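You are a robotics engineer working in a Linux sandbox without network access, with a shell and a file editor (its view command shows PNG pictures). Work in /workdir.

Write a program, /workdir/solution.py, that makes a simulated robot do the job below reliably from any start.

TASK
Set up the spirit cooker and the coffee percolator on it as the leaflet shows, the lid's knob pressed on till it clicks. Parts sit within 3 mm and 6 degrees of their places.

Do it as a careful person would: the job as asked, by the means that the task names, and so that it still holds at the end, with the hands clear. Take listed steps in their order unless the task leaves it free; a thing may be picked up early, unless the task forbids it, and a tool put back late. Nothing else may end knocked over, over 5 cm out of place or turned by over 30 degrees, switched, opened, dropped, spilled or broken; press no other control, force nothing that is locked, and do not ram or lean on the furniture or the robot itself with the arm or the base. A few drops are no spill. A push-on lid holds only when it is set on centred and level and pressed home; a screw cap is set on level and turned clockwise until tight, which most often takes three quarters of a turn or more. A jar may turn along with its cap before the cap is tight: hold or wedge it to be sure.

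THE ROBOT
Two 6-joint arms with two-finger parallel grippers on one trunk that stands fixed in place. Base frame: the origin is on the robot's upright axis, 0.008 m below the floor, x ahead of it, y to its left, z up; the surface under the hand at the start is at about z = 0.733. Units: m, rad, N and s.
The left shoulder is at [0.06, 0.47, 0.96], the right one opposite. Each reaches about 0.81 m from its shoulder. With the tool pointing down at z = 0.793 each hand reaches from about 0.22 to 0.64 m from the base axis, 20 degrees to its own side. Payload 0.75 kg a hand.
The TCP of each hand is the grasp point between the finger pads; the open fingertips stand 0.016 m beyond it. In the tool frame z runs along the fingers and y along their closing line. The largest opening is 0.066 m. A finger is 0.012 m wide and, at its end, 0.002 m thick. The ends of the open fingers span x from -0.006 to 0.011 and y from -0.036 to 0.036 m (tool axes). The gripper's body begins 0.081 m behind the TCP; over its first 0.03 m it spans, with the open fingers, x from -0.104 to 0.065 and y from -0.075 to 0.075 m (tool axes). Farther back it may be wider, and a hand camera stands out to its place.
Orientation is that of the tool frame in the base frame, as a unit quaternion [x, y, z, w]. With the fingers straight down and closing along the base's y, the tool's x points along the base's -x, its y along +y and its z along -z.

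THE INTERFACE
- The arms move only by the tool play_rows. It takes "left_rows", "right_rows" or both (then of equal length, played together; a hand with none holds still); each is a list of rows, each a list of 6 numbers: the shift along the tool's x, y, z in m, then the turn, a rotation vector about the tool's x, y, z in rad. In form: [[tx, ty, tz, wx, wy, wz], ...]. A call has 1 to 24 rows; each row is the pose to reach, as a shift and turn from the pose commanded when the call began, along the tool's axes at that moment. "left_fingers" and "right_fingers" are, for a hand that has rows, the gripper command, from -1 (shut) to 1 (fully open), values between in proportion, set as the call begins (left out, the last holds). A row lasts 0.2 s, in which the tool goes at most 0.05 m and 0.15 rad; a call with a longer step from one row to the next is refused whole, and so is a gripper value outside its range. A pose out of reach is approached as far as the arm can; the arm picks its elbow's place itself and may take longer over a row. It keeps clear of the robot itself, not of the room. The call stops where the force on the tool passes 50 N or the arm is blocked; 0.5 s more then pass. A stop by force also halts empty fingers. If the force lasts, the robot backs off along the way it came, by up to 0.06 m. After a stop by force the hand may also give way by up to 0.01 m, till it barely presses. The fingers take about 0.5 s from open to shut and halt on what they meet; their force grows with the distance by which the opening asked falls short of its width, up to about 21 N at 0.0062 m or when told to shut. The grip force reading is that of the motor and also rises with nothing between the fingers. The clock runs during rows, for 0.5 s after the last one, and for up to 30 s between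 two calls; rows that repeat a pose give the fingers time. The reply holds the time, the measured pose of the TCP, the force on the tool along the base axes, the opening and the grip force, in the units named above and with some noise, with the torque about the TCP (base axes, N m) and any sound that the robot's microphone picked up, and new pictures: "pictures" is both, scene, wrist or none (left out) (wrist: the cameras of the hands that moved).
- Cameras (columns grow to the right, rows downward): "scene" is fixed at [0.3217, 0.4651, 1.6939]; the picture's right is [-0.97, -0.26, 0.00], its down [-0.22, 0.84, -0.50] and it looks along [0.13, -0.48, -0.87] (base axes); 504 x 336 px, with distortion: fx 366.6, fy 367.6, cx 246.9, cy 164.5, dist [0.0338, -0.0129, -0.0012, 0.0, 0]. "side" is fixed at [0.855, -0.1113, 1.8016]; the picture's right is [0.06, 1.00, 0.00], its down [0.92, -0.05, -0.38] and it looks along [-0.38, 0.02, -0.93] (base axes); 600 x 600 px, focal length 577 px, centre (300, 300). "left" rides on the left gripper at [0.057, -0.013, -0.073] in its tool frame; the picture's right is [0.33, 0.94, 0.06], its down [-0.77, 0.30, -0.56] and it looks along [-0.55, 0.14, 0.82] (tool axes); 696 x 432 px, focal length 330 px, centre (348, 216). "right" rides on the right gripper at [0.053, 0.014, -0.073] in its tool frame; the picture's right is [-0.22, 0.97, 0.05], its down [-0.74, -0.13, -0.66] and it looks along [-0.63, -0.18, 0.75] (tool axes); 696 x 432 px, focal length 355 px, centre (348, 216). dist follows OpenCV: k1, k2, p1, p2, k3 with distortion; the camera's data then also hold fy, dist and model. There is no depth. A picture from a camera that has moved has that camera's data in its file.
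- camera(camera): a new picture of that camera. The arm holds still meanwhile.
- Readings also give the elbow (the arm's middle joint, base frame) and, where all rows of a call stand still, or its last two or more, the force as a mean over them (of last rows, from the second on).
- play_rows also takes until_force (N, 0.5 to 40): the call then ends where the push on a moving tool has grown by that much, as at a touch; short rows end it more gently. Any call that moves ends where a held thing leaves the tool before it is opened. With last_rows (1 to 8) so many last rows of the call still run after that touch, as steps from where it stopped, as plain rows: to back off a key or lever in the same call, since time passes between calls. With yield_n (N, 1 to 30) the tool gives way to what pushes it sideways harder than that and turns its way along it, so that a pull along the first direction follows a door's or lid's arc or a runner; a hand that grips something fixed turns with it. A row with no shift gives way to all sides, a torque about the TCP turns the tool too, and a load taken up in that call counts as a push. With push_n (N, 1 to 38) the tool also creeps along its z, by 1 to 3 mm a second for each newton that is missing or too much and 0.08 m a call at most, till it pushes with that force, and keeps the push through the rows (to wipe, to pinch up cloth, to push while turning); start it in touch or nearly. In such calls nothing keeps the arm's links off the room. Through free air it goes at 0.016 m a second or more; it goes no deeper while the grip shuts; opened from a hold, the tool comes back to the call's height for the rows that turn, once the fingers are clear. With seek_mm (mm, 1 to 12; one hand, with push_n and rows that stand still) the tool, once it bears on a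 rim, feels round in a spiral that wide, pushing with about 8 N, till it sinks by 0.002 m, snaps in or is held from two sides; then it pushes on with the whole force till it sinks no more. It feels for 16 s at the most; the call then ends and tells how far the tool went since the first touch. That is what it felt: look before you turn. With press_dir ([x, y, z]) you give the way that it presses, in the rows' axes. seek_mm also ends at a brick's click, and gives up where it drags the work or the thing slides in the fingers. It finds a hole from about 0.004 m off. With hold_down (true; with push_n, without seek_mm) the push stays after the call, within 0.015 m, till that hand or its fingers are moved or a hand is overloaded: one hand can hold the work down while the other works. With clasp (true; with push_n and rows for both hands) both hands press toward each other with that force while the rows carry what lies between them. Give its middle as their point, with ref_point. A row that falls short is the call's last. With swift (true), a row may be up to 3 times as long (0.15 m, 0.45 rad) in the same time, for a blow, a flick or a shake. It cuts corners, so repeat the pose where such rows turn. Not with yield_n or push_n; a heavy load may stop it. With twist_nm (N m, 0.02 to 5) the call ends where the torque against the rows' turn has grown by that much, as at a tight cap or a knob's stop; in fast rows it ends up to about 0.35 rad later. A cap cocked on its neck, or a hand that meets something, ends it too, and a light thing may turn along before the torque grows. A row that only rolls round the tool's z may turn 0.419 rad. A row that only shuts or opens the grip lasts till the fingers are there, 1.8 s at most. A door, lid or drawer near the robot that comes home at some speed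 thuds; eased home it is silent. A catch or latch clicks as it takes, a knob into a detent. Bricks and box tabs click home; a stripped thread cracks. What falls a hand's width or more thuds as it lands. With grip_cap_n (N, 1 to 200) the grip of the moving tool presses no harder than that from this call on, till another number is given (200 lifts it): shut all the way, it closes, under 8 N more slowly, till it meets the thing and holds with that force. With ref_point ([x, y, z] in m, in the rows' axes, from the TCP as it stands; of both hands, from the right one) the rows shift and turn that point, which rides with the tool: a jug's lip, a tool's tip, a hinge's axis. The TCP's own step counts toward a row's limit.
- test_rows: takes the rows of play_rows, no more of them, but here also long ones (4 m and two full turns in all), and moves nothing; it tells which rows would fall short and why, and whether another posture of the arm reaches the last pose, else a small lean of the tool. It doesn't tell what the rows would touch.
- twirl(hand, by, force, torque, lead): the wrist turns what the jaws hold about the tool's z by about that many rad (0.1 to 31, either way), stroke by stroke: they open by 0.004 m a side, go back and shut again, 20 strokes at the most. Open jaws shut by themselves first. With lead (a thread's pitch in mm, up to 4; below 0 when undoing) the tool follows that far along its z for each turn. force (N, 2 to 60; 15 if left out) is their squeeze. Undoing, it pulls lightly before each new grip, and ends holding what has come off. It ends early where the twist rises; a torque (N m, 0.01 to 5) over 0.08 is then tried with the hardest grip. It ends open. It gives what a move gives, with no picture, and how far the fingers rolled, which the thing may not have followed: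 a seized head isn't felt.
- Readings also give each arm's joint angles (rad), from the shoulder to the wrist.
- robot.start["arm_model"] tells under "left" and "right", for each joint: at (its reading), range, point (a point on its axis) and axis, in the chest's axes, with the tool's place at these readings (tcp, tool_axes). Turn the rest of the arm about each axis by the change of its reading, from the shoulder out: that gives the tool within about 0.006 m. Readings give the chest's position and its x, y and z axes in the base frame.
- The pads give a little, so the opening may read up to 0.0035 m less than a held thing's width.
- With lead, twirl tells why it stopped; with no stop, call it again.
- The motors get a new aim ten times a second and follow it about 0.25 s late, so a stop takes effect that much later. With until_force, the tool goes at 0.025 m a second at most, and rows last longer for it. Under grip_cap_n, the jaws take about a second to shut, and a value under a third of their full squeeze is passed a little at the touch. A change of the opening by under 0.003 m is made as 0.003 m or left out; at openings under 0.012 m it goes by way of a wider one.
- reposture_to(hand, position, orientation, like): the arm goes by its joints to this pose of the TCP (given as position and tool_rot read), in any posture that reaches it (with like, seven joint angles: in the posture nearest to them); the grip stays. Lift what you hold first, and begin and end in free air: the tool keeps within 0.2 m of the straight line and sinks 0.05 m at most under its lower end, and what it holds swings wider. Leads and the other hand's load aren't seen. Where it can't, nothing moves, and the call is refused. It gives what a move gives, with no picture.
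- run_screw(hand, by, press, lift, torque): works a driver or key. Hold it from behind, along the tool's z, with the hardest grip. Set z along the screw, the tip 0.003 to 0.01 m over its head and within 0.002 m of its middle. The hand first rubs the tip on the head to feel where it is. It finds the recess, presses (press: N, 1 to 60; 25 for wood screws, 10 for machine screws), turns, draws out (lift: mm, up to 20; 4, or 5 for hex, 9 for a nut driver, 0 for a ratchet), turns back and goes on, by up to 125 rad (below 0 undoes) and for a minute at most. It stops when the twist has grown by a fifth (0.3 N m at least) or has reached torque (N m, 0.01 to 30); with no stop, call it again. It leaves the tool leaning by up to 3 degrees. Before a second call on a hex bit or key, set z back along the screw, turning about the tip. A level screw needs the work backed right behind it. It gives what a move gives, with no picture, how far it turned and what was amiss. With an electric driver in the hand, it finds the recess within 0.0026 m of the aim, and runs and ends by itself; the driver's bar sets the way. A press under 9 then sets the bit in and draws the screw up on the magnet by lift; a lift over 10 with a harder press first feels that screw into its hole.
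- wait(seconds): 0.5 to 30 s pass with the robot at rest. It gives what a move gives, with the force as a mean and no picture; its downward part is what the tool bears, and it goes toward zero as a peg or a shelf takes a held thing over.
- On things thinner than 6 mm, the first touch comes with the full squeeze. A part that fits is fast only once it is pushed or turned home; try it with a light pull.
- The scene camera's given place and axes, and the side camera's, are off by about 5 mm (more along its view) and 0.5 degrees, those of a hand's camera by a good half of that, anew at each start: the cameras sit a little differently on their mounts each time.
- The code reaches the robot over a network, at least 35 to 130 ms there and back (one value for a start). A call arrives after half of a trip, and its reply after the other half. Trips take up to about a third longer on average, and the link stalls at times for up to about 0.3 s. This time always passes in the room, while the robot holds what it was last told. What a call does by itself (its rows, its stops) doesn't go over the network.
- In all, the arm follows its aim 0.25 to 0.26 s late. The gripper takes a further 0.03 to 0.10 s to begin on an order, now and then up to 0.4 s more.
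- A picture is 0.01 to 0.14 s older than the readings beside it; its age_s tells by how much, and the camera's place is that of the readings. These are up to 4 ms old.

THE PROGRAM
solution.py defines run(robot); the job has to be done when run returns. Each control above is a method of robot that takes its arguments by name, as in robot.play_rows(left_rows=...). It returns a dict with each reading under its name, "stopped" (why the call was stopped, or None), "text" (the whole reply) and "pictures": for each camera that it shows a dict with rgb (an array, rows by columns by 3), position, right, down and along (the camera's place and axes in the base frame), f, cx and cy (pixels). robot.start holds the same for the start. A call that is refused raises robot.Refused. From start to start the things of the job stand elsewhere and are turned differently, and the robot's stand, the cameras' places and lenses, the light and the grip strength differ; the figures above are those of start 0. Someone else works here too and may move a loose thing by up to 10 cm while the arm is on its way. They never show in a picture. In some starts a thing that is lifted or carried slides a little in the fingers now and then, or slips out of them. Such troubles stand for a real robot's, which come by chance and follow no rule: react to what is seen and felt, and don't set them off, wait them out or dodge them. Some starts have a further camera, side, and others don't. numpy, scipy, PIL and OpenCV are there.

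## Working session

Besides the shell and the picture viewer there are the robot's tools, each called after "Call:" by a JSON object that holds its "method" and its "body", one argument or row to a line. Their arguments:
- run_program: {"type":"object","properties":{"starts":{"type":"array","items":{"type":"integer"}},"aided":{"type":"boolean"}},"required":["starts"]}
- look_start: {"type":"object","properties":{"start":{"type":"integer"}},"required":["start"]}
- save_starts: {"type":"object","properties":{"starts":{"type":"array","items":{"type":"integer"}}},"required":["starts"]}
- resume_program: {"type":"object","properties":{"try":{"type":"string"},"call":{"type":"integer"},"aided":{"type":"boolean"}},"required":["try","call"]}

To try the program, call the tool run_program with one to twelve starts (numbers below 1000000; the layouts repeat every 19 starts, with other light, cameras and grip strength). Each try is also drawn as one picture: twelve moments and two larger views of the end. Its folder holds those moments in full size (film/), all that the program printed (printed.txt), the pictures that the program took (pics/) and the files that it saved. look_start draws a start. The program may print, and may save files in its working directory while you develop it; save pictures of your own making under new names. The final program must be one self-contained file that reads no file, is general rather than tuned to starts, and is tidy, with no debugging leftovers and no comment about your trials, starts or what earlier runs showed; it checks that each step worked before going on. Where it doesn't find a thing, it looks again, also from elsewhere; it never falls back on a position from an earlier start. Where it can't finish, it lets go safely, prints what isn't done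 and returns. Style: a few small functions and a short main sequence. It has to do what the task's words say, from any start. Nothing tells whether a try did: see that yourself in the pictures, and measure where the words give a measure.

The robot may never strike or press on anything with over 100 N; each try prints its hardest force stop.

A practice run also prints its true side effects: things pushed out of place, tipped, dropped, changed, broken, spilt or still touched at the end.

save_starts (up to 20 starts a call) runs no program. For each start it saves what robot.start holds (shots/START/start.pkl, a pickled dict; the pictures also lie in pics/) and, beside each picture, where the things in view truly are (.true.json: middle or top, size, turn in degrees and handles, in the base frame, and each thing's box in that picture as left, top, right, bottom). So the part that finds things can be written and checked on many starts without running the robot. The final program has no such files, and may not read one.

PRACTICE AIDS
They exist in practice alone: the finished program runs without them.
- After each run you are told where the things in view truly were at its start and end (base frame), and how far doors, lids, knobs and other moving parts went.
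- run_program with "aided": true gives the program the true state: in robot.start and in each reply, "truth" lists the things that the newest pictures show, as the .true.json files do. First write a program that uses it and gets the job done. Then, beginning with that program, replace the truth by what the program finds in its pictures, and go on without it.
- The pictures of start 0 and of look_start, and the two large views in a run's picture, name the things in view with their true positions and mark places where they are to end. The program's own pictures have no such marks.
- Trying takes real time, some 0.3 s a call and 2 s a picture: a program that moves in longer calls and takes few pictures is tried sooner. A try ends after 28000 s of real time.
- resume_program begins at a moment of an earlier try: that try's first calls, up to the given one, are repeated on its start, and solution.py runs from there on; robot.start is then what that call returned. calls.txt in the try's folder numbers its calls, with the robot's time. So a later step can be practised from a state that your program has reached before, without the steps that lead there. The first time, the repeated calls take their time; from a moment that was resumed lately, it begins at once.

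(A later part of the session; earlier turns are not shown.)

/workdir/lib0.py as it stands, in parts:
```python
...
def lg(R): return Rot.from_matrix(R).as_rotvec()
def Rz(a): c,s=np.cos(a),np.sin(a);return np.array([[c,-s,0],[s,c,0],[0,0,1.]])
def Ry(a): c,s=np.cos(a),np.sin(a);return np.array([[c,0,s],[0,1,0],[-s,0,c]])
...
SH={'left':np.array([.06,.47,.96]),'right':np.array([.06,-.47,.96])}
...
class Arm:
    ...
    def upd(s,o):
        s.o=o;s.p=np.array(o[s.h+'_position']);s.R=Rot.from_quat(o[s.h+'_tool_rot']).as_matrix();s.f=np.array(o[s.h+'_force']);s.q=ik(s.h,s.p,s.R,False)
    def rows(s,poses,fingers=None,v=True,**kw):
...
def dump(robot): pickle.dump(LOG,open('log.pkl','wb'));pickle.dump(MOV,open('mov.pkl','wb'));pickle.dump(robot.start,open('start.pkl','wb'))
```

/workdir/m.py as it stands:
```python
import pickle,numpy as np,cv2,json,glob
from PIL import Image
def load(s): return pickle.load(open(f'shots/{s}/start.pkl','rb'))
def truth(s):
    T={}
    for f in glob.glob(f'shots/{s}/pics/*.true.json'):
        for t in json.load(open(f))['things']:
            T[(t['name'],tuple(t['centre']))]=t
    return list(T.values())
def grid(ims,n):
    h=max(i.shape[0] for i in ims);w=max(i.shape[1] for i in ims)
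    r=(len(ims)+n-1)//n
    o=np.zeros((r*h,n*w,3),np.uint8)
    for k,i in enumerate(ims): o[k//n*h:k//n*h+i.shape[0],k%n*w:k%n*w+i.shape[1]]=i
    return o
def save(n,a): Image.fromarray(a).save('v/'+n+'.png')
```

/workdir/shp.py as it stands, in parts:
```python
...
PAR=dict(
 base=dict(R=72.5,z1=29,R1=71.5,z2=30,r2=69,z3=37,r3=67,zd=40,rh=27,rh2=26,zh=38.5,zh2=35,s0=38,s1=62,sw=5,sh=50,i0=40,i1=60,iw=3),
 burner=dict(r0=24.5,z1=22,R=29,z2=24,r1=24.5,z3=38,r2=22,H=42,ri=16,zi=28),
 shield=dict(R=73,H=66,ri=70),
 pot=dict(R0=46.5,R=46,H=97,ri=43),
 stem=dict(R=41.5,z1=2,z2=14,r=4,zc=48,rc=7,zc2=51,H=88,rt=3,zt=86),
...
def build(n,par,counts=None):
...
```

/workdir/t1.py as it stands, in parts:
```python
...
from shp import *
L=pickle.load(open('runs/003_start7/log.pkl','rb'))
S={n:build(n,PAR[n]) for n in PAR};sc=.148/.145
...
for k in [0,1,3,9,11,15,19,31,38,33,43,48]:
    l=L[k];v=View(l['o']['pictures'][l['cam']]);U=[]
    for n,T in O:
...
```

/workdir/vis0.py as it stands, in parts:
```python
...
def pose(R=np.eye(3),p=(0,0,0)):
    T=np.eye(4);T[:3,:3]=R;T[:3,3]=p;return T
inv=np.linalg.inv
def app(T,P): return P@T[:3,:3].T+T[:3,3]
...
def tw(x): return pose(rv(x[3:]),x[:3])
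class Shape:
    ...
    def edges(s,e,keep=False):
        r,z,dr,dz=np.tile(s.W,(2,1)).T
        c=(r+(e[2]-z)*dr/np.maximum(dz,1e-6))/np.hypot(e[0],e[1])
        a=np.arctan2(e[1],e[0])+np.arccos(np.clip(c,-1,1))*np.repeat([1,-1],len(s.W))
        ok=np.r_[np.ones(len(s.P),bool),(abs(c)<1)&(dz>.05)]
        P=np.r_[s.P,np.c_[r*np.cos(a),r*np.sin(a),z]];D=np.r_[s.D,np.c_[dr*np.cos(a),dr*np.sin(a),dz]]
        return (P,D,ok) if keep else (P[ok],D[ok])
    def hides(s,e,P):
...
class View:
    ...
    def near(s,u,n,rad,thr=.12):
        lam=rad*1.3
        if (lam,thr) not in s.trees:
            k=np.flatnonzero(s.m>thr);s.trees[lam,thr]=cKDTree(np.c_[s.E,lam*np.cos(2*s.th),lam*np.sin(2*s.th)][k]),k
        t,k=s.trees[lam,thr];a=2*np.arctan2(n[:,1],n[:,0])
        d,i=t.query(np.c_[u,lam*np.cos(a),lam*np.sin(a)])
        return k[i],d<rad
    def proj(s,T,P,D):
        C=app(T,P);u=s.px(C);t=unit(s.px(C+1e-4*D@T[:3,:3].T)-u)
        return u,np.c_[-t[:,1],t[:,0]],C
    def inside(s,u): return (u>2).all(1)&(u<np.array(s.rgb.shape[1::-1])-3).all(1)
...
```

View /workdir/v/a.png

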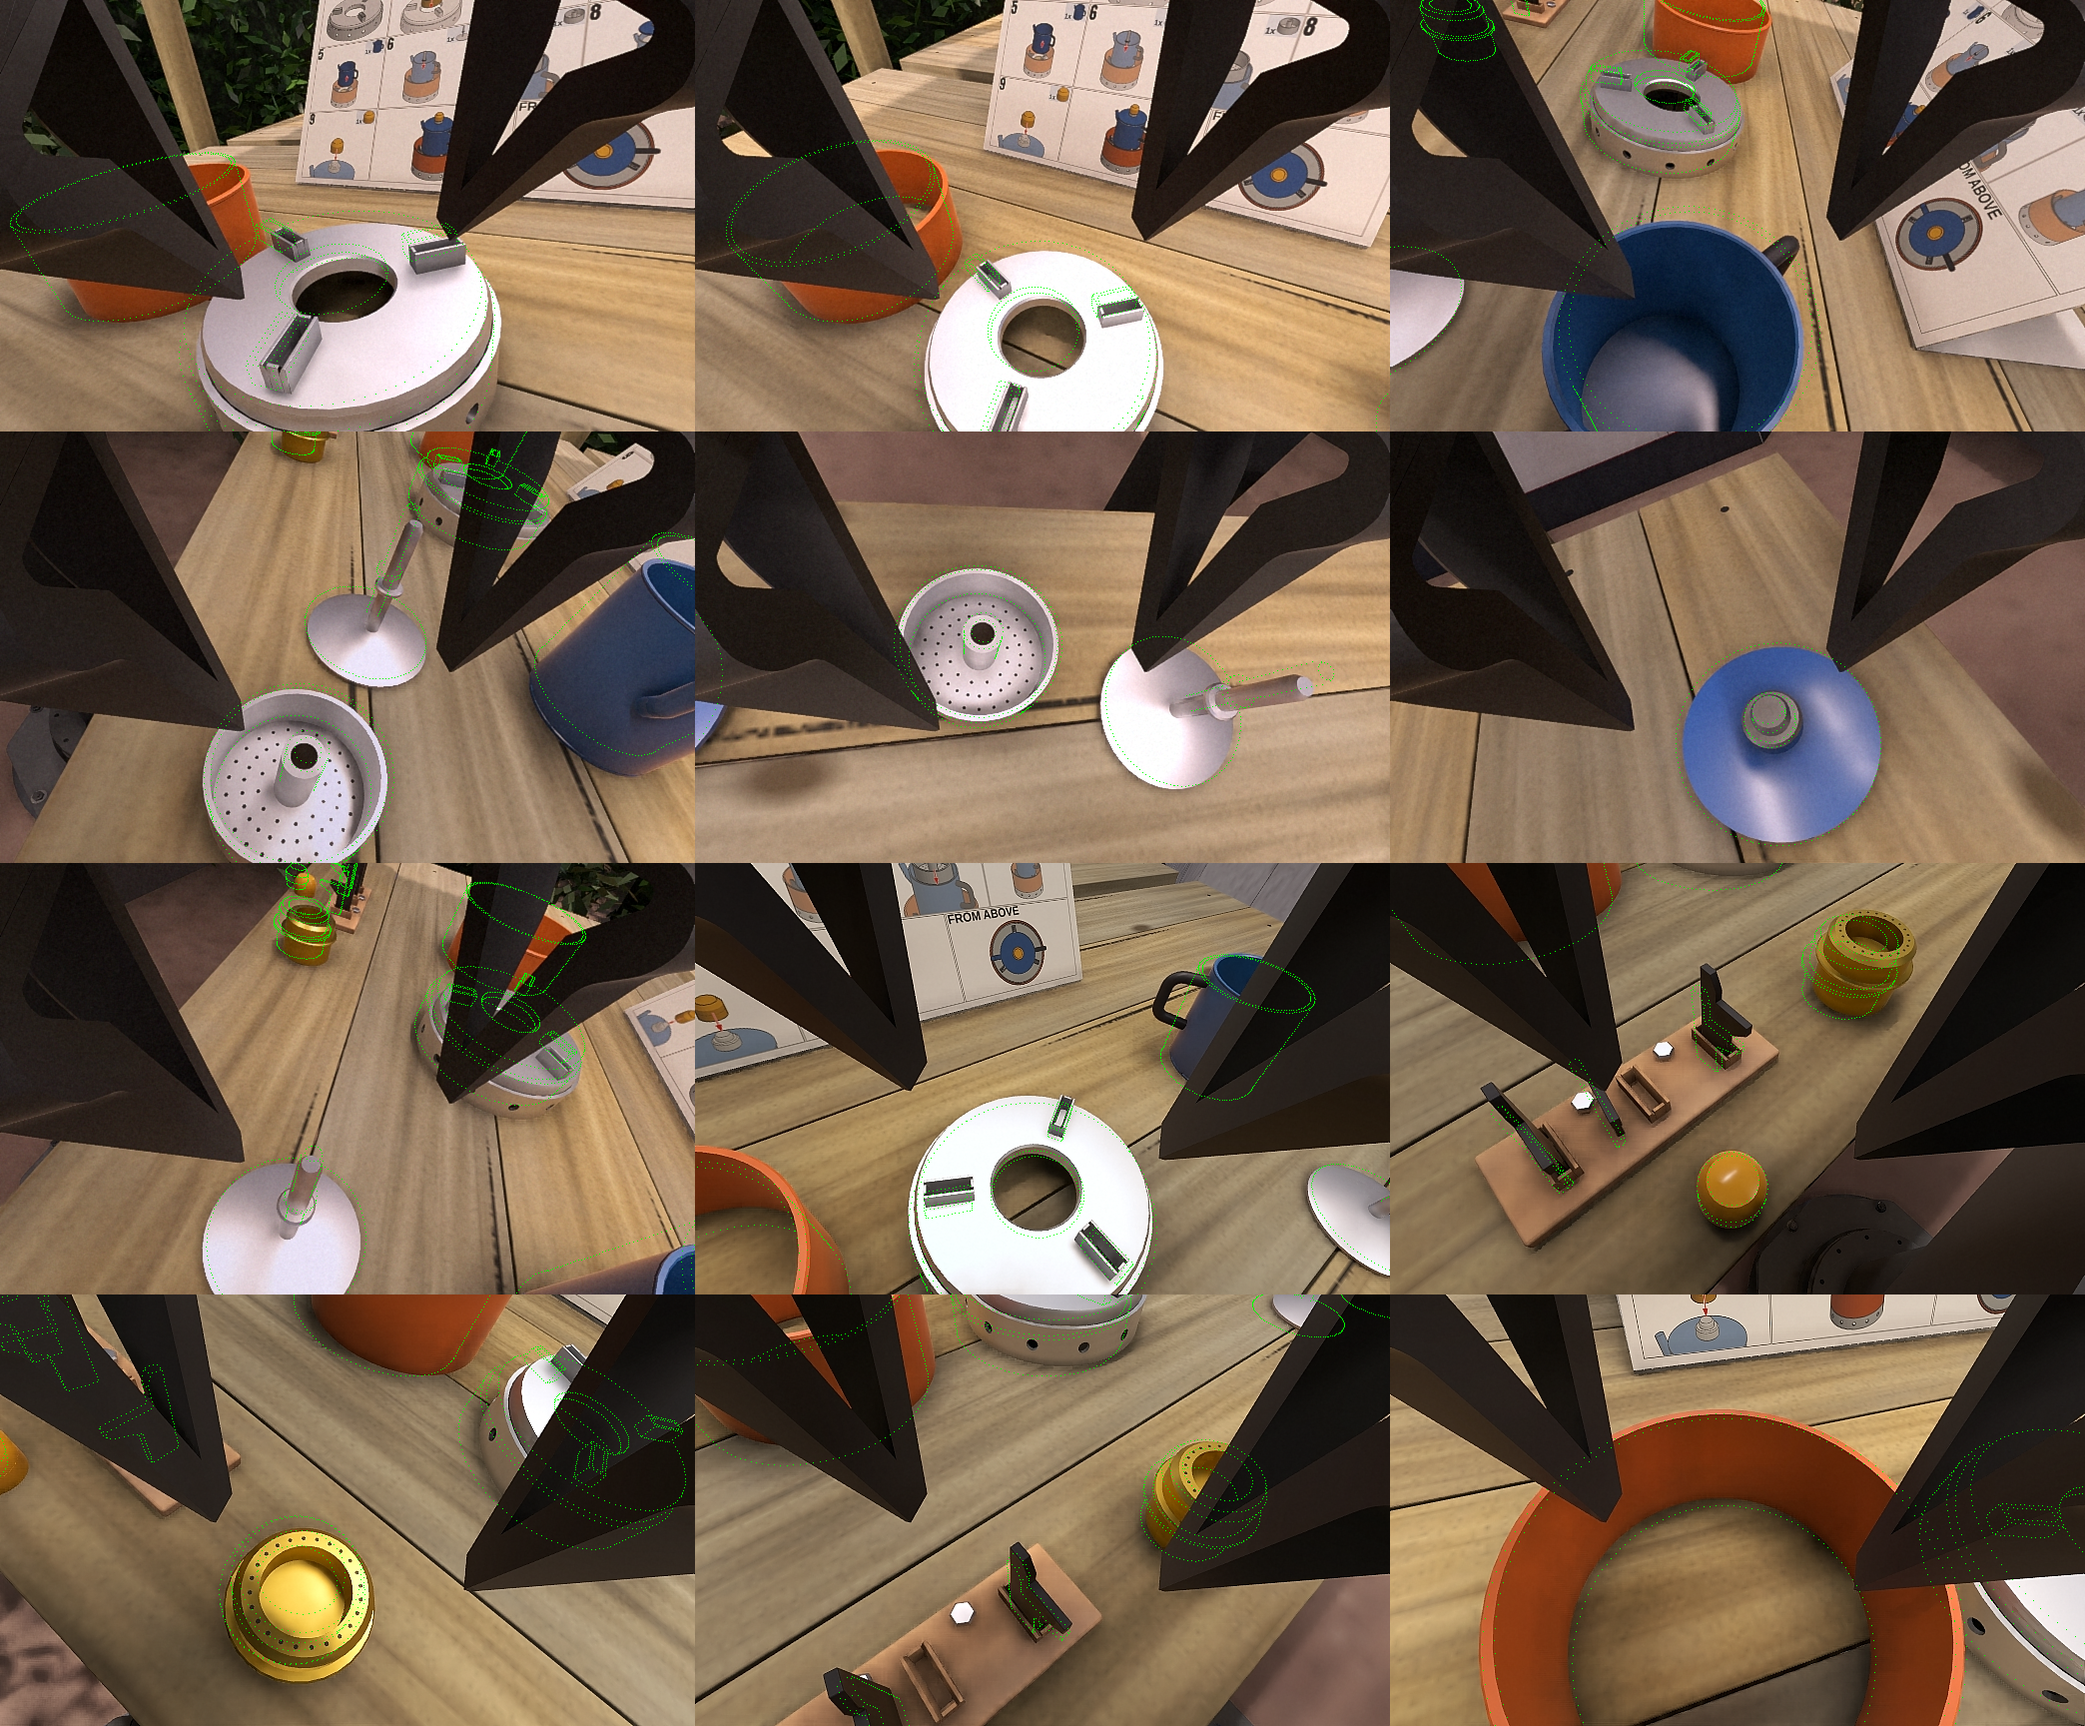

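```bash
cd /workdir; cat > ba0.py <<'E'
from m import *
from shp import *
import sys,os
np.set_printoptions(suppress=True,linewidth=170)
L=pickle.load(open('runs/003_start7/log.pkl','rb'))
L=[l for l in L if l['tag']!='fingers']
sc=.148/.145
MASK={h:cv2.dilate((np.percentile([l['o']['pictures'][h]['rgb'].max(2) for l in L if l['cam']==h],75,axis=0)<80).astype(np.uint8),np.ones((9,9)))>0 for h in['left','right']}
O=[[t['name'].split()[-1],pose(Rz(np.radians(t['yaw']))*sc,t['centre'][:2]+[.720+.008*('rest' in t['name'])])] for t in truth(7)]
for o in O:
    if o[0]=='pot':o[1]=o[1]@pose(p=[-.004,0,0])
V=[View(l['o']['pictures'][l['cam']]) for l in L]
def samples(k,Tc,S):
    v=V[k];out=[]
    for j,(n,T) in enumerate(O):
        M=inv(Tc)@T;e=inv(M)[:3,3];P,D,ok=S[n].edges(e,True);u,_,C=v.proj(M,P,D)
        ok&=v.inside(u)&(C[:,2]>.02)
        if ok.sum()<20 or np.linalg.norm(e)>.5:continue
        i=np.flatnonzero(ok);i=i[~MASK[L[k]['cam']][u[i,1].astype(int),u[i,0].astype(int)]]
        for n2,T2 in O:
            A=inv(T2)@T;i=i[~S[n2].hides(app(A,e),app(A,P[i]))]
        i=i[::max(1,int(np.linalg.norm(e)/.15))]
        if len(i)>20:out.append((j,i,e,P[i],D[i]))
    return out
def jac(v,C,n):
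    g=np.c_[n,-(n*C[:,:2]).sum(1)/C[:,2]]*v.f/C[:,2:]
    return np.c_[g,np.cross(C,g)]
def icp(v,P,D,M,rads):
    M0=inv(v.T);Pi=np.diag(1/np.array([.004]*3+[.03]*3)**2)*30
    for r in rads:
        u,n,C=v.proj(M,P,D);i,ok=v.near(u,n,r,.4 if r>4 else .2);e=((v.E[i]-u)*n).sum(1);w=ok/(1+(e/(r/3))**2)/(r/3)**2;J=jac(v,C,n)
        d=M@inv(M0);x=np.r_[d[:3,3],lg(d[:3,:3])]
        M=tw(np.linalg.solve(J.T*w@J+Pi,J.T@(w*e)-Pi@x))@M
    return (ok*np.exp(-e**2/4)*np.minimum(1,v.m[i]/.6)).mean(),M
if __name__=='__main__':
    S={n:build(n,PAR[n]) for n in PAR};TC=[];rng=np.random.default_rng(0)
    for k,v in enumerate(V):
        sm=samples(k,v.T,S);P=np.vstack([app(O[j][1],p) for j,_,_,p,d in sm]);D=np.vstack([d@O[j][1][:3,:3].T for j,_,_,p,d in sm])
        s,M=max((icp(v,P,D,tw(np.r_[0,0,0,rng.normal(0,.03,3)])@inv(v.T),[24,24,12,12,12,6,6,6,3,3]) for t in range(15)),key=lambda a:a[0])
        TC.append(inv(M))
    keys=[(n,k) for n in PAR for k in PAR[n]];P0={n:dict(PAR[n]) for n in PAR}
    fixed={('base','R'),('base','sh'),('burner','H'),('shield','H'),('pot','H'),('stem','H'),('basket','H'),('lid','H'),('knob','H'),('rest','H'),('rest','x1'),('rest','xa'),('shield','R'),('lid','R'),('stem','R'),('basket','R'),('burner','R'),('knob','R')}
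    nk=len(keys);no=len(O);N=nk+4*no+6*len(V)
    for it,r in enumerate([12,12,6,6,6,6,6,3,3,3,3,3,3,2,2,2,2,2]):
        S={n:build(n,PAR[n]) for n in PAR};S1={(n,k):build(n,{**PAR[n],k:PAR[n][k]+.01},S[n].counts) for n,k in keys}
        H=np.zeros((N,N));b=np.zeros(N);E=[]
        for k,v in enumerate(V):
            for j,i,e,P,D in samples(k,TC[k],S):
                n,T=O[j];M=inv(TC[k])@T;u,nr,C=v.proj(M,P,D);ii,ok=v.near(u,nr,r,.3 if r>4 else .15);er=((v.E[ii]-u)*nr).sum(1);w=ok/(1+(er/(r/3))**2)*np.minimum(1,v.m[ii]/.6)/(r/3)**2/4
                Jc=jac(v,C,nr);g=Jc[:,:3]@M[:3,:3];idx=[a for a,kk in enumerate(keys) if kk[0]==n]
                Js=np.array([((S1[keys[a]].edges(e,True)[0][i]-P)*g).sum(1)/.01 for a in idx]).T
                J=np.c_[Js,g,np.cross(P,g)[:,2],Jc];idx=np.r_[idx,nk+4*j+np.arange(4),nk+4*no+6*k+np.arange(6)]
                H[np.ix_(idx,idx)]+=J.T*w@J;b[idx]+=J.T@(w*er);E+=list(np.where(ok,abs(er),9))
        pr=np.r_[[1/.03**2 if k in fixed else 1/1**2 for k in keys],[1/.00005**2]*(4*no),np.tile([1/.003**2]*3+[1/.02**2]*3,len(V))]
        for j in range(no):
            pr[nk+4*j+3]=1/.002**2;pr[nk+4*j+2]=1e14
            if O[j][0]=='pot':pr[nk+4*j]=1/.002**2
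        for a,(n,k) in enumerate(keys):b[a]-=pr[a]*(PAR[n][k]-P0[n][k])*(1 if (n,k) in fixed else .1)
        if it==0:X=np.zeros(4*no)
        b[nk:nk+4*no]-=pr[nk:nk+4*no]*X
        x=np.linalg.solve(H+np.diag(pr),b);X+=x[nk:nk+4*no]
        for a,(n,k) in enumerate(keys):PAR[n][k]+=x[a]
        for j in range(no):d=x[nk+4*j:][:4];O[j][1]=O[j][1]@pose(Rz(d[3]),d[:3])
        for k in range(len(V)):TC[k]=inv(tw(x[nk+4*no+6*k:][:6])@inv(TC[k]))
    print(np.median(E),np.mean(np.array(E)<1));print([(O[j][0],(X[4*j:][:4]*1e3).round(1).tolist()) for j in range(no)])
    for n in PAR:print(n,{k:round(float(a),1) for k,a in PAR[n].items()})
    pickle.dump((PAR,O,TC),open('ba0.pkl','wb'))
    for k,l in enumerate(L):
        h=l['hand'];Tt=pose(Rot.from_quat(l['last'][h+'_tool_rot']).as_matrix(),l['last'][h+'_position']);Tr=TC[k]@inv(V[k].T)@Tt
        A=Rz(l['q'][0]).T
        print(k,h[0],l['tag'],l['q'].round(1),(A@(Tr-Tt)[:3,3]*1e3).round(1),np.degrees(A@lg(Tr[:3,:3]@Tt[:3,:3].T)).round(1))
E
time python3 ba0.py
```

```text
0.26779484042912316 0.8297231808502827
[('base', [-0.1, -0.1, 0.0, -8.1]), ('burner', [-0.0, -0.1, 0.0, 0.0]), ('rest', [0.0, 0.0, 0.0, -1.4]), ('rest', [-0.1, -0.0, -0.0, 2.3]), ('rest', [0.0, 0.0, -0.0, -1.0]), ('shield', [0.1, 0.0, -0.0, 0.0]), ('pot', [-1.9, 0.1, -0.0, 0.0]), ('stem', [0.1, -0.1, -0.0, -0.0]), ('basket', [0.1, 0.0, 0.0, -0.0]), ('lid', [-0.0, 0.0, -0.0, -0.0]), ('knob', [-0.1, -0.0, -0.0, 0.0])]
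base {'R': 72.4, 'z1': 29.1, 'R1': 71.5, 'z2': 29.2, 'r2': 69.4, 'z3': 37.1, 'r3': 66.8, 'zd': 38.8, 'rh': 27.0, 'rh2': 25.7, 'zh': 38.5, 'zh2': 37.2, 's0': 36.4, 's1': 62.1, 'sw': 5.2, 'sh': 50.0, 'i0': 37.9, 'i1': 60.7, 'iw': 3.6}
burner {'r0': 24.2, 'z1': 26.8, 'R': 29.0, 'z2': 27.1, 'r1': 24.9, 'z3': 39.2, 'r2': 22.1, 'H': 42.0, 'ri': 16.3, 'zi': 27.7}
shield {'R': 73.0, 'H': 65.9, 'ri': 70.0}
pot {'R0': 45.4, 'R': 45.9, 'H': 97.0, 'ri': 43.7}
stem {'R': 41.5, 'z1': 4.0, 'z2': 14.0, 'r': 4.7, 'zc': 48.5, 'rc': 7.6, 'zc2': 48.5, 'H': 88.0, 'rt': 3.4, 'zt': 85.7}
basket {'R': 36.7, 'h': 29.0, 'ri': 34.1, 'zf': 3.0, 'rt': 8.7, 'H': 38.5, 'rb': 5.1}
lid {'R': 47.4, 'z1': 8.0, 'z2': 10.5, 'z3': 15.3, 'rc': 12.1, 'z4': 29.1, 'rs': 8.6, 'H': 35.7, 'rt': 7.2, 'zt': 34.2}
knob {'r0': 14.0, 'R': 14.5, 'z1': 8.9, 'z2': 14.6, 'rt': 10.7, 'H': 23.0}
rest {'x0': -3.6, 'x1': 15.5, 'H': 50.0, 'xh': 8.7, 'xk': 5.0, 'zk': 42.5, 'za': 36.4, 'xa': -15.5, 'zb': 31.0, 'zc': 21.2, 't': 1.8, 'xk2': 4.7}
0 r base [ 0.8  0.7  1.3  0.   0.5 -0. ] [-3.7  4.2  6. ] [-0.9 -1.7  1.6]
1 r base [ 0.8  1.   0.5  0.   1.4 -0. ] [-2.3  4.4  5.6] [-0.6 -1.8  1.6]
2 r pot [0.4 0.9 0.9 0.  1.4 0. ] [-1.9  1.9  5.3] [ 0.1 -1.8  0.2]
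3 r pot [ 0.4  0.7  1.2  0.   1.1 -1.5] [-0.8  0.4  5.4] [-0.  -1.1  1.8]
4 r pot [0.4 0.7 1.2 0.  1.1 1.5] [0.  3.1 6. ] [-0.7 -1.2  1.3]
5 r pot [ 0.4  0.7  1.2  0.   0.9 -2.9] [-0.2  1.1  7. ] [-0.6 -1.   1.6]
6 r pot [ 0.4  0.4  1.8  0.   0.4 -0. ] [-3.2  2.1  6.7] [-0.7 -1.2  1.6]
7 r pot [ 0.5  0.5  1.3  0.   1.2 -0. ] [-2.5  2.1  5.7] [-0.5 -1.9  1.9]
8 r basket [ 0.5  0.3  2.1  0.   0.7 -0. ] [-1.4  2.1  4.9] [ 0.1 -1.6  1.8]
9 r basket [ 0.5  0.2  2.3  0.   0.5 -1.5] [-0.9 -0.1  6.2] [-0.1 -1.2  1.9]
10 r basket [0.5 0.2 2.3 0.  0.5 1.5] [-0.4  4.   6.4] [-0.7 -1.4  1.6]
11 r basket [ 0.5  0.2  2.3  0.   0.3 -2.9] [-0.2  1.3  7.4] [-0.7 -1.   1.8]
12 r basket [ 0.5 -0.1  2.4  0.   0.7 -0. ] [-3.2  2.2  5.4] [-0.4 -1.9  1.7]
13 r lid [-0.   0.2  2.2  0.   0.7 -0. ] [-2.1  0.7  5.4] [-0.2 -1.5  1.6]
14 r lid [-0.   0.1  2.3  0.   0.4 -1.5] [-1.8 -1.6  6.1] [-0.2 -1.2  1.7]
15 r lid [-0.   0.1  2.3  0.   0.4  1.5] [-0.9  2.1  6.4] [-0.8 -1.4 -0.3]
16 r lid [-0.   0.2  2.4  0.1  0.2 -2.9] [-0.6 -0.6  7.5] [-0.8 -1.   1.6]
17 r lid [-0.  -0.2  2.4  0.   0.7 -0. ] [-2.9  1.1  5.8] [-0.6 -1.5  1.5]
18 r stem [ 0.7  0.4  1.8  0.   1.  -0. ] [-0.7  3.3  5.5] [-0.2 -1.6  1.8]
19 r stem [ 0.7  0.3  1.9  0.   0.7 -1.5] [-0.6  1.1  7.1] [-0.3 -1.2  1.8]
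20 r stem [0.7 0.3 1.9 0.  0.7 1.5] [-0.2  5.4  6.9] [-0.9 -1.5  1.6]
21 r stem [ 0.7  0.3  2.   0.   0.5 -2.9] [0.5 2.2 7.6] [-0.8 -1.   1.7]
22 r stem [ 0.7  0.   2.4  0.   0.2 -0. ] [-4.   3.9  5.9] [-0.9 -1.7  1.6]
23 r stem [ 0.7  0.   2.   0.   0.9 -0. ] [-2.   3.6  6.1] [-0.5 -1.6  1.7]
24 l base [-0.8  0.7  1.5  0.   0.5 -0. ] [ 3.3  6.3 -1.7] [-2.5  1.7  2. ]
25 l base [-0.8  0.8  0.8  0.   1.3 -0. ] [ 0.6  3.8 -1.1] [-2.6  1.6  1.1]
26 l burner [-1.   0.6  1.6  0.   1.  -0. ] [ 0.5  3.2 -0.5] [-2.2  1.5  2. ]
27 l burner [-1.   0.5  1.8  0.   0.7 -1.5] [-2.7  4.9  0.4] [0.4 1.  0.7]
28 l burner [-1.   0.5  1.8  0.   0.7  1.5] [-2.6  0.6 -1.8] [-2.4  1.5  1.1]
29 l burner [-1.   0.5  1.8  0.   0.5 -2.9] [-6.2  7.1 -3.7] [-2.1  1.6  2.3]
30 l burner [-1.   0.3  2.3  0.   0.1 -0. ] [ 2.9  4.  -1.7] [-2.1  1.5  2.1]
31 l burner [-1.   0.2  1.9  0.   0.8 -0. ] [ 0.8  4.2 -1.2] [-2.4  1.5  1.9]
32 l knob [-1.   0.2  2.2  0.   0.7 -0. ] [ 2.   2.7 -1.2] [-2.   2.   2.5]
33 l knob [-1.   0.1  2.4  0.   0.4 -1.5] [-1.3  6.9 -3.5] [-0.5  1.3  2.7]
34 l knob [-1.   0.1  2.4  0.   0.4  1.5] [-1.  -0.2 -2.4] [-1.9  2.   2.7]
35 l knob [-1.   0.1  2.4  0.   0.2 -2.9] [-5.3  2.6 -1.9] [ 0.1  1.1 -0. ]
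36 l knob [-1.  -0.2  2.5  0.   0.6 -0. ] [ 1.9  2.8 -1.9] [-2.1  1.7  2.3]
37 l rest [-0.9  0.3  2.   0.   0.8  0. ] [ 2.1  2.9 -1.6] [-1.9  1.7  2.2]
38 l rest [-0.9  0.3  2.1 -0.   0.5 -1.5] [-1.9  6.9 -0. ] [-1.3  1.   2. ]
39 l rest [-0.9  0.3  2.1  0.   0.5  1.5] [-1.3 -0.1 -2.1] [-2.   2.   2.5]
40 l rest [-0.9  0.2  2.2  0.   0.4 -2.9] [-4.5  6.9 -5. ] [-2.3  2.1  2.3]
41 l rest [-0.9 -0.   2.2  0.   0.8 -0. ] [ 1.8  2.6 -1.6] [-2.2  1.7  2. ]
42 l shield [-0.5  0.8  1.1 -0.   1.2  0. ] [ 5.6  3.2 -0.8] [-2.7  3.7  0.5]
43 l shield [-0.5  0.7  1.4 -0.   0.9 -1.5] [-1.3  8.7 -1.8] [-2.9  1.1 -0. ]
44 l shield [-0.5  0.7  1.4 -0.   0.9  1.5] [-0.4 -0.5 -1.4] [-2.1  2.1  1.7]
45 l shield [-0.5  0.6  1.4 -0.   0.7 -2.9] [-2.8  5.4 -3.9] [-2.1  2.4  1.5]
46 l shield [-0.5  0.4  2.  -0.   0.3  0. ] [ 1.7  2.4 -1.5] [-1.7  1.7  3.2]
47 l shield [-0.5  0.4  1.5 -0.   1.   0. ] [ 3.2  2.6 -0.1] [-2.2  2.2  1.6]
real	0m20.685s
user	0m20.027s
sys	0m0.803s
```

```bash
cd /workdir
cat > t2.py <<'E'
import ba0
from ba0 import *
from lib0 import SH,L2,L3
from scipy.optimize import least_squares
P_,O_,TC=pickle.load(open('ba0.pkl','rb'));PAR.update(P_);O[:]=O_
S={n:build(n,PAR[n]) for n in PAR}
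def info(k,Tc):
    v=V[k];sm=samples(k,Tc,S);P=np.vstack([app(O[j][1],p) for j,_,_,p,d in sm]);D=np.vstack([d@O[j][1][:3,:3].T for j,_,_,p,d in sm])
    M=inv(Tc)
    for r in [6,6,3,3,3,2,2,2]:
        u,n,C=v.proj(M,P,D);i,ok=v.near(u,n,r,.2);e=((v.E[i]-u)*n).sum(1);w=ok/(1+(e/(r/3))**2)/2;J=jac(v,C,n);H=J.T*w@J+np.eye(6)*1e4
        M=tw(np.linalg.solve(H,J.T@(w*e)))@M
    return inv(M),H
def chain(h,q,x):
    q=q+x[:6];T=pose(p=SH[h])@tw(x[6:12])
    r3=np.sin(q[1]+q[2]+q[4])*.1;r2=np.sin(q[1]+q[2])*.3+r3;r1=r2+1.5*.306*np.sin(q[1]+.196)
    T=T@pose(Rz(q[0])@Ry(q[1]+x[18]*(r1-.5)))@pose(Ry(q[2]+x[19]*(r2-.25)),[.05955,0,.3])@tw(np.r_[x[21:24],x[24],0,0])@pose(Rz(q[3]),[0,0,L2])@tw(np.r_[x[25:28],x[28],0,0])@pose(Ry(q[4]+x[20]*r3*5))@tw(np.r_[x[29:31],0,x[31],0,0])@pose(Rz(q[5]),[0,0,L3])
    return T@tw(x[12:18])
for h in['right','left']:
  K=[k for k,l in enumerate(L) if l['hand']==h];I={k:info(k,TC[k]) for k in K}
  pred=lambda k,x:chain(h,L[k]['q'],x)@inv(chain(h,L[k]['q'],np.zeros(32)))@V[k].T
  for name,sel in [('full',range(32)),('full',range(32)),('joint+he',[0,1,2,3,4,5,12,13,14,15,16,17]),('+sag',[0,1,2,3,4,5,12,13,14,15,16,17,18,19,20]),('+basexyz',[0,1,2,3,4,5,6,7,8,12,13,14,15,16,17,18,19,20]),('+base',range(21))]:
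    sel=list(sel)
    def res(y,show=False):
        x=np.zeros(32);x[sel]=y;R=[]
        for k in K:
            d=inv(I[k][0])@pred(k,x);d=np.r_[d[:3,3],lg(d[:3,:3])];C=inv(I[k][1])+np.diag([.0002]*3+[.001]*3)**2
            R.append(np.linalg.cholesky(inv(C)).T@d)
            if show:print(k,(Rz(L[k]['q'][0]).T@I[k][0][:3,:3]@(d[:3]+np.cross(d[3:],[0,-.03,.14]))*1e3).round(1),np.degrees(d[3:]).round(2),np.linalg.norm(R[-1]).round(1))
        return np.r_[np.ravel(R),y/.03]
    r=least_squares(res,np.zeros(len(sel)),loss='soft_l1',f_scale=2,x_scale=.001);x=np.zeros(32);x[sel]=r.x
    print(h,name,round(r.cost),(x*1e3).round(0).astype(int))
    if name=='full':I={k:info(k,pred(k,x)) for k in K}
  res(r.x,True)
E
python3 t2.py
```

```text
right full 109 [  0  -1   5  -4 -25 -14  -4  -1  -1   2   0   0   2   0  -5  -1  -5 -14   6  -7   0  -8   8   0  -3   8  -4   0   4  -1  -4  -1]
right full 91 [  0   0  -3  -2 -19 -15  -5  -1   0   2   0   0   2   0  -5  -2  -5 -15   4  -2   0 -10  10   0  -3  11  -5   0   3  -1  -5   1]
right joint+he 255 [  6  -6  14  -3 -29 -12   0   0   0   0   0   0   2   0  -6  -2  -6 -12   0   0   0   0   0   0   0   0   0   0   0   0   0   0]
right +sag 227 [  5 -12  15  -3 -24 -12   0   0   0   0   0   0   2   0  -4  -2  -6 -12  14  -6  -1   0   0   0   0   0   0   0   0   0   0   0]
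right +basexyz 106 [  1  -1   1  -2 -22 -15  -4   0   0   0   0   0   2   0  -5  -2  -6 -15   5  -8   1   0   0   0   0   0   0   0   0   0   0   0]
right +base 100 [  0   0   1  -3 -23 -14  -4   0   0   2   1   0   2   0  -5  -2  -5 -14   4  -4   3   0   0   0   0   0   0   0   0   0   0   0]
0 [ 0.4 -0.2 -0.1] [0.1  0.04 0.04] 2.5
1 [ 0.8 -0.7 -0.1] [0.25 0.15 0.08] 3.1
2 [-0.2  0.4  0.4] [ 0.13 -0.27  0.07] 4.5
3 [-0.2 -0.4  0.4] [ 0.08 -0.21 -0.07] 3.7
4 [-0.2  0.7  0.3] [ 0.11  0.38 -0.11] 5.5
5 [ 0.3  0.1 -0. ] [ 0.03  0.08 -0.  ] 2.0
6 [-0.7  0.3 -0.6] [-0.47  0.07 -0.05] 6.5
7 [-0.1  0.1 -0.1] [ 0.32 -0.16  0.28] 3.9
8 [0.  0.2 0.5] [-0.07 -0.1  -0.04] 3.0
9 [-0.3  0.4  0. ] [-0.   -0.05  0.02] 2.6
10 [-0.1 -0.  -0. ] [ 0.03  0.07 -0.05] 1.5
11 [ 0.1 -0.  -0.1] [ 0.05 -0.03  0.11] 1.6
12 [ 0.5 -0.   0.4] [ 0.28 -0.04 -0.01] 4.1
13 [ 0.3 -0.1 -0.2] [ 0.01  0.32 -0.04] 2.9
14 [ 0.  -0.1 -0.2] [-0.13  0.06 -0.04] 2.4
15 [ 0.  -0.2 -0.3] [ 0.06 -0.04 -0.02] 1.4
16 [-0.1  0.  -0.4] [-0.07 -0.1  -0.07] 1.9
17 [-0.  -0.6 -0. ] [-0.09  0.37  0.1 ] 2.3
18 [-0.1 -0.2  0.1] [0.04 0.1  0.07] 1.8
19 [ 0.1  0.1 -0.8] [-0.22 -0.05  0.04] 4.0
20 [ 0.2 -0.5 -0.5] [ 0.19 -0.07 -0.05] 3.8
21 [-0.  -0.2 -0.2] [-0.01 -0.07 -0.01] 1.4
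22 [ 0.1 -0.6  0.1] [0.12 0.02 0.09] 2.6
23 [ 0.2 -0.7 -0.1] [-0.01  0.13  0.13] 2.9
left full 457 [  5  -5  26 -28   7  -8   6   1  -4   3   3   5  -4   0  -1   4  -4  -8  -4   1 -12  15 -18  -1  38 -26  15   0 -33  -1  15   5]
left full 157 [  5 -12  16 -33  16  -6   7   1  -5   6   8   5  -4   0   0   1  -1  -6  -1 -12  -5  15  28   0  61 -22  -5  -1 -56   0  -5   3]
left joint+he 502 [ 21   4 -15 -43  41   4   0   0   0   0   0   0  -4   0   3   2   1   4   0   0   0   0   0   0   0   0   0   0   0   0   0   0]
left +sag 482 [ 21   6 -17 -44  39   5   0   0   0   0   0   0  -4   0   3   2   1   5  -3 -25  12   0   0   0   0   0   0   0   0   0   0   0]
left +basexyz 299 [ 11   2 -14 -41  42  -1   4   2  -2   0   0   0  -4   0   2   2   0  -1  -2   1   3   0   0   0   0   0   0   0   0   0   0   0]
left +base 215 [  5 -16 -10 -36  45  -4   6   2  -4   6  14   5  -4   0   1   1  -1  -4  -1  -1  -9   0   0   0   0   0   0   0   0   0   0   0]
24 [-0.2  0.2  0.3] [0.03 0.13 0.25] 3.9
25 [-0.1 -0.3  0.9] [0.18 0.05 0.11] 4.2
26 [ 0.2 -0.6  0.7] [ 0.22 -0.   -0.05] 4.8
27 [ 0.1 -0.7  0.3] [-0.09  0.01 -0.03] 4.3
28 [-0.  -0.3  0.4] [ 0.15 -0.23 -0.08] 4.2
29 [ 0.5 -0.6  0.2] [-0.09  0.08  0.07] 3.3
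30 [ 0.9  3.2 -1.4] [-0.14  0.62 -0.03] 14.4
31 [-0.  -0.5  0.6] [ 0.18  0.02 -0.01] 3.3
32 [ 0.1  0.  -0.1] [-0.19 -0.01  0.06] 1.8
33 [-0.5  0.2 -0.2] [ 0.03 -0.23  0.16] 4.0
34 [-0.4  0.7 -0.3] [0.05 0.07 0.23] 4.1
35 [-0.   1.  -0.7] [-0.18 -0.55 -0.42] 5.3
36 [-0.3  0.4  0.1] [ 0.06 -0.06 -0.07] 2.4
37 [-0.2 -0.3  0.6] [ 0.11  0.02 -0.12] 3.5
38 [ 0.1 -0.1 -0.5] [-0.27 -0.2  -0.03] 3.8
39 [ 0.1  0.2 -0.2] [-0.05  0.07  0.21] 3.5
40 [-0.1  0.3  0.4] [ 0.3  -0.35 -0.22] 4.3
41 [-0.1  0.3  0.3] [ 0.06 -0.09 -0.05] 2.0
42 [-0.8 -0.2 -0.1] [-1.66  0.18 -0.58] 7.5
43 [ 0.4 -1.  -0.4] [-1.7   0.03  0.45] 7.8
44 [-0.1 -0.2 -0.5] [ 0.01  0.17 -0.03] 3.3
45 [-0.6  0.3 -0.3] [ 0.42  0.11 -0.33] 7.6
46 [ 0.7  0.5 -0.6] [-0.35  0.08  0.23] 6.7
47 [ 0.  -0.1 -1.1] [-0.33 -0.11  0.04] 4.5
```

```bash
cd /workdir
python3 -c "
from m import *
L=pickle.load(open('runs/003_start7/log.pkl','rb'))
def g(k,box,z):
    im=L[k]['o']['pictures'][L[k]['cam']]['rgb'];im=(np.clip(im/110.,0,1)**.7*255).astype(np.uint8)
    x0,y0,x1,y1=box;im=cv2.resize(im[y0:y1,x0:x1],None,fx=z,fy=z,interpolation=cv2.INTER_CUBIC)
    return im
save('a',grid([g(k,(0,130,696,432),1.4) for k in [24,54,26,56,28,58]],2))
"
```

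```text
(no output)
```

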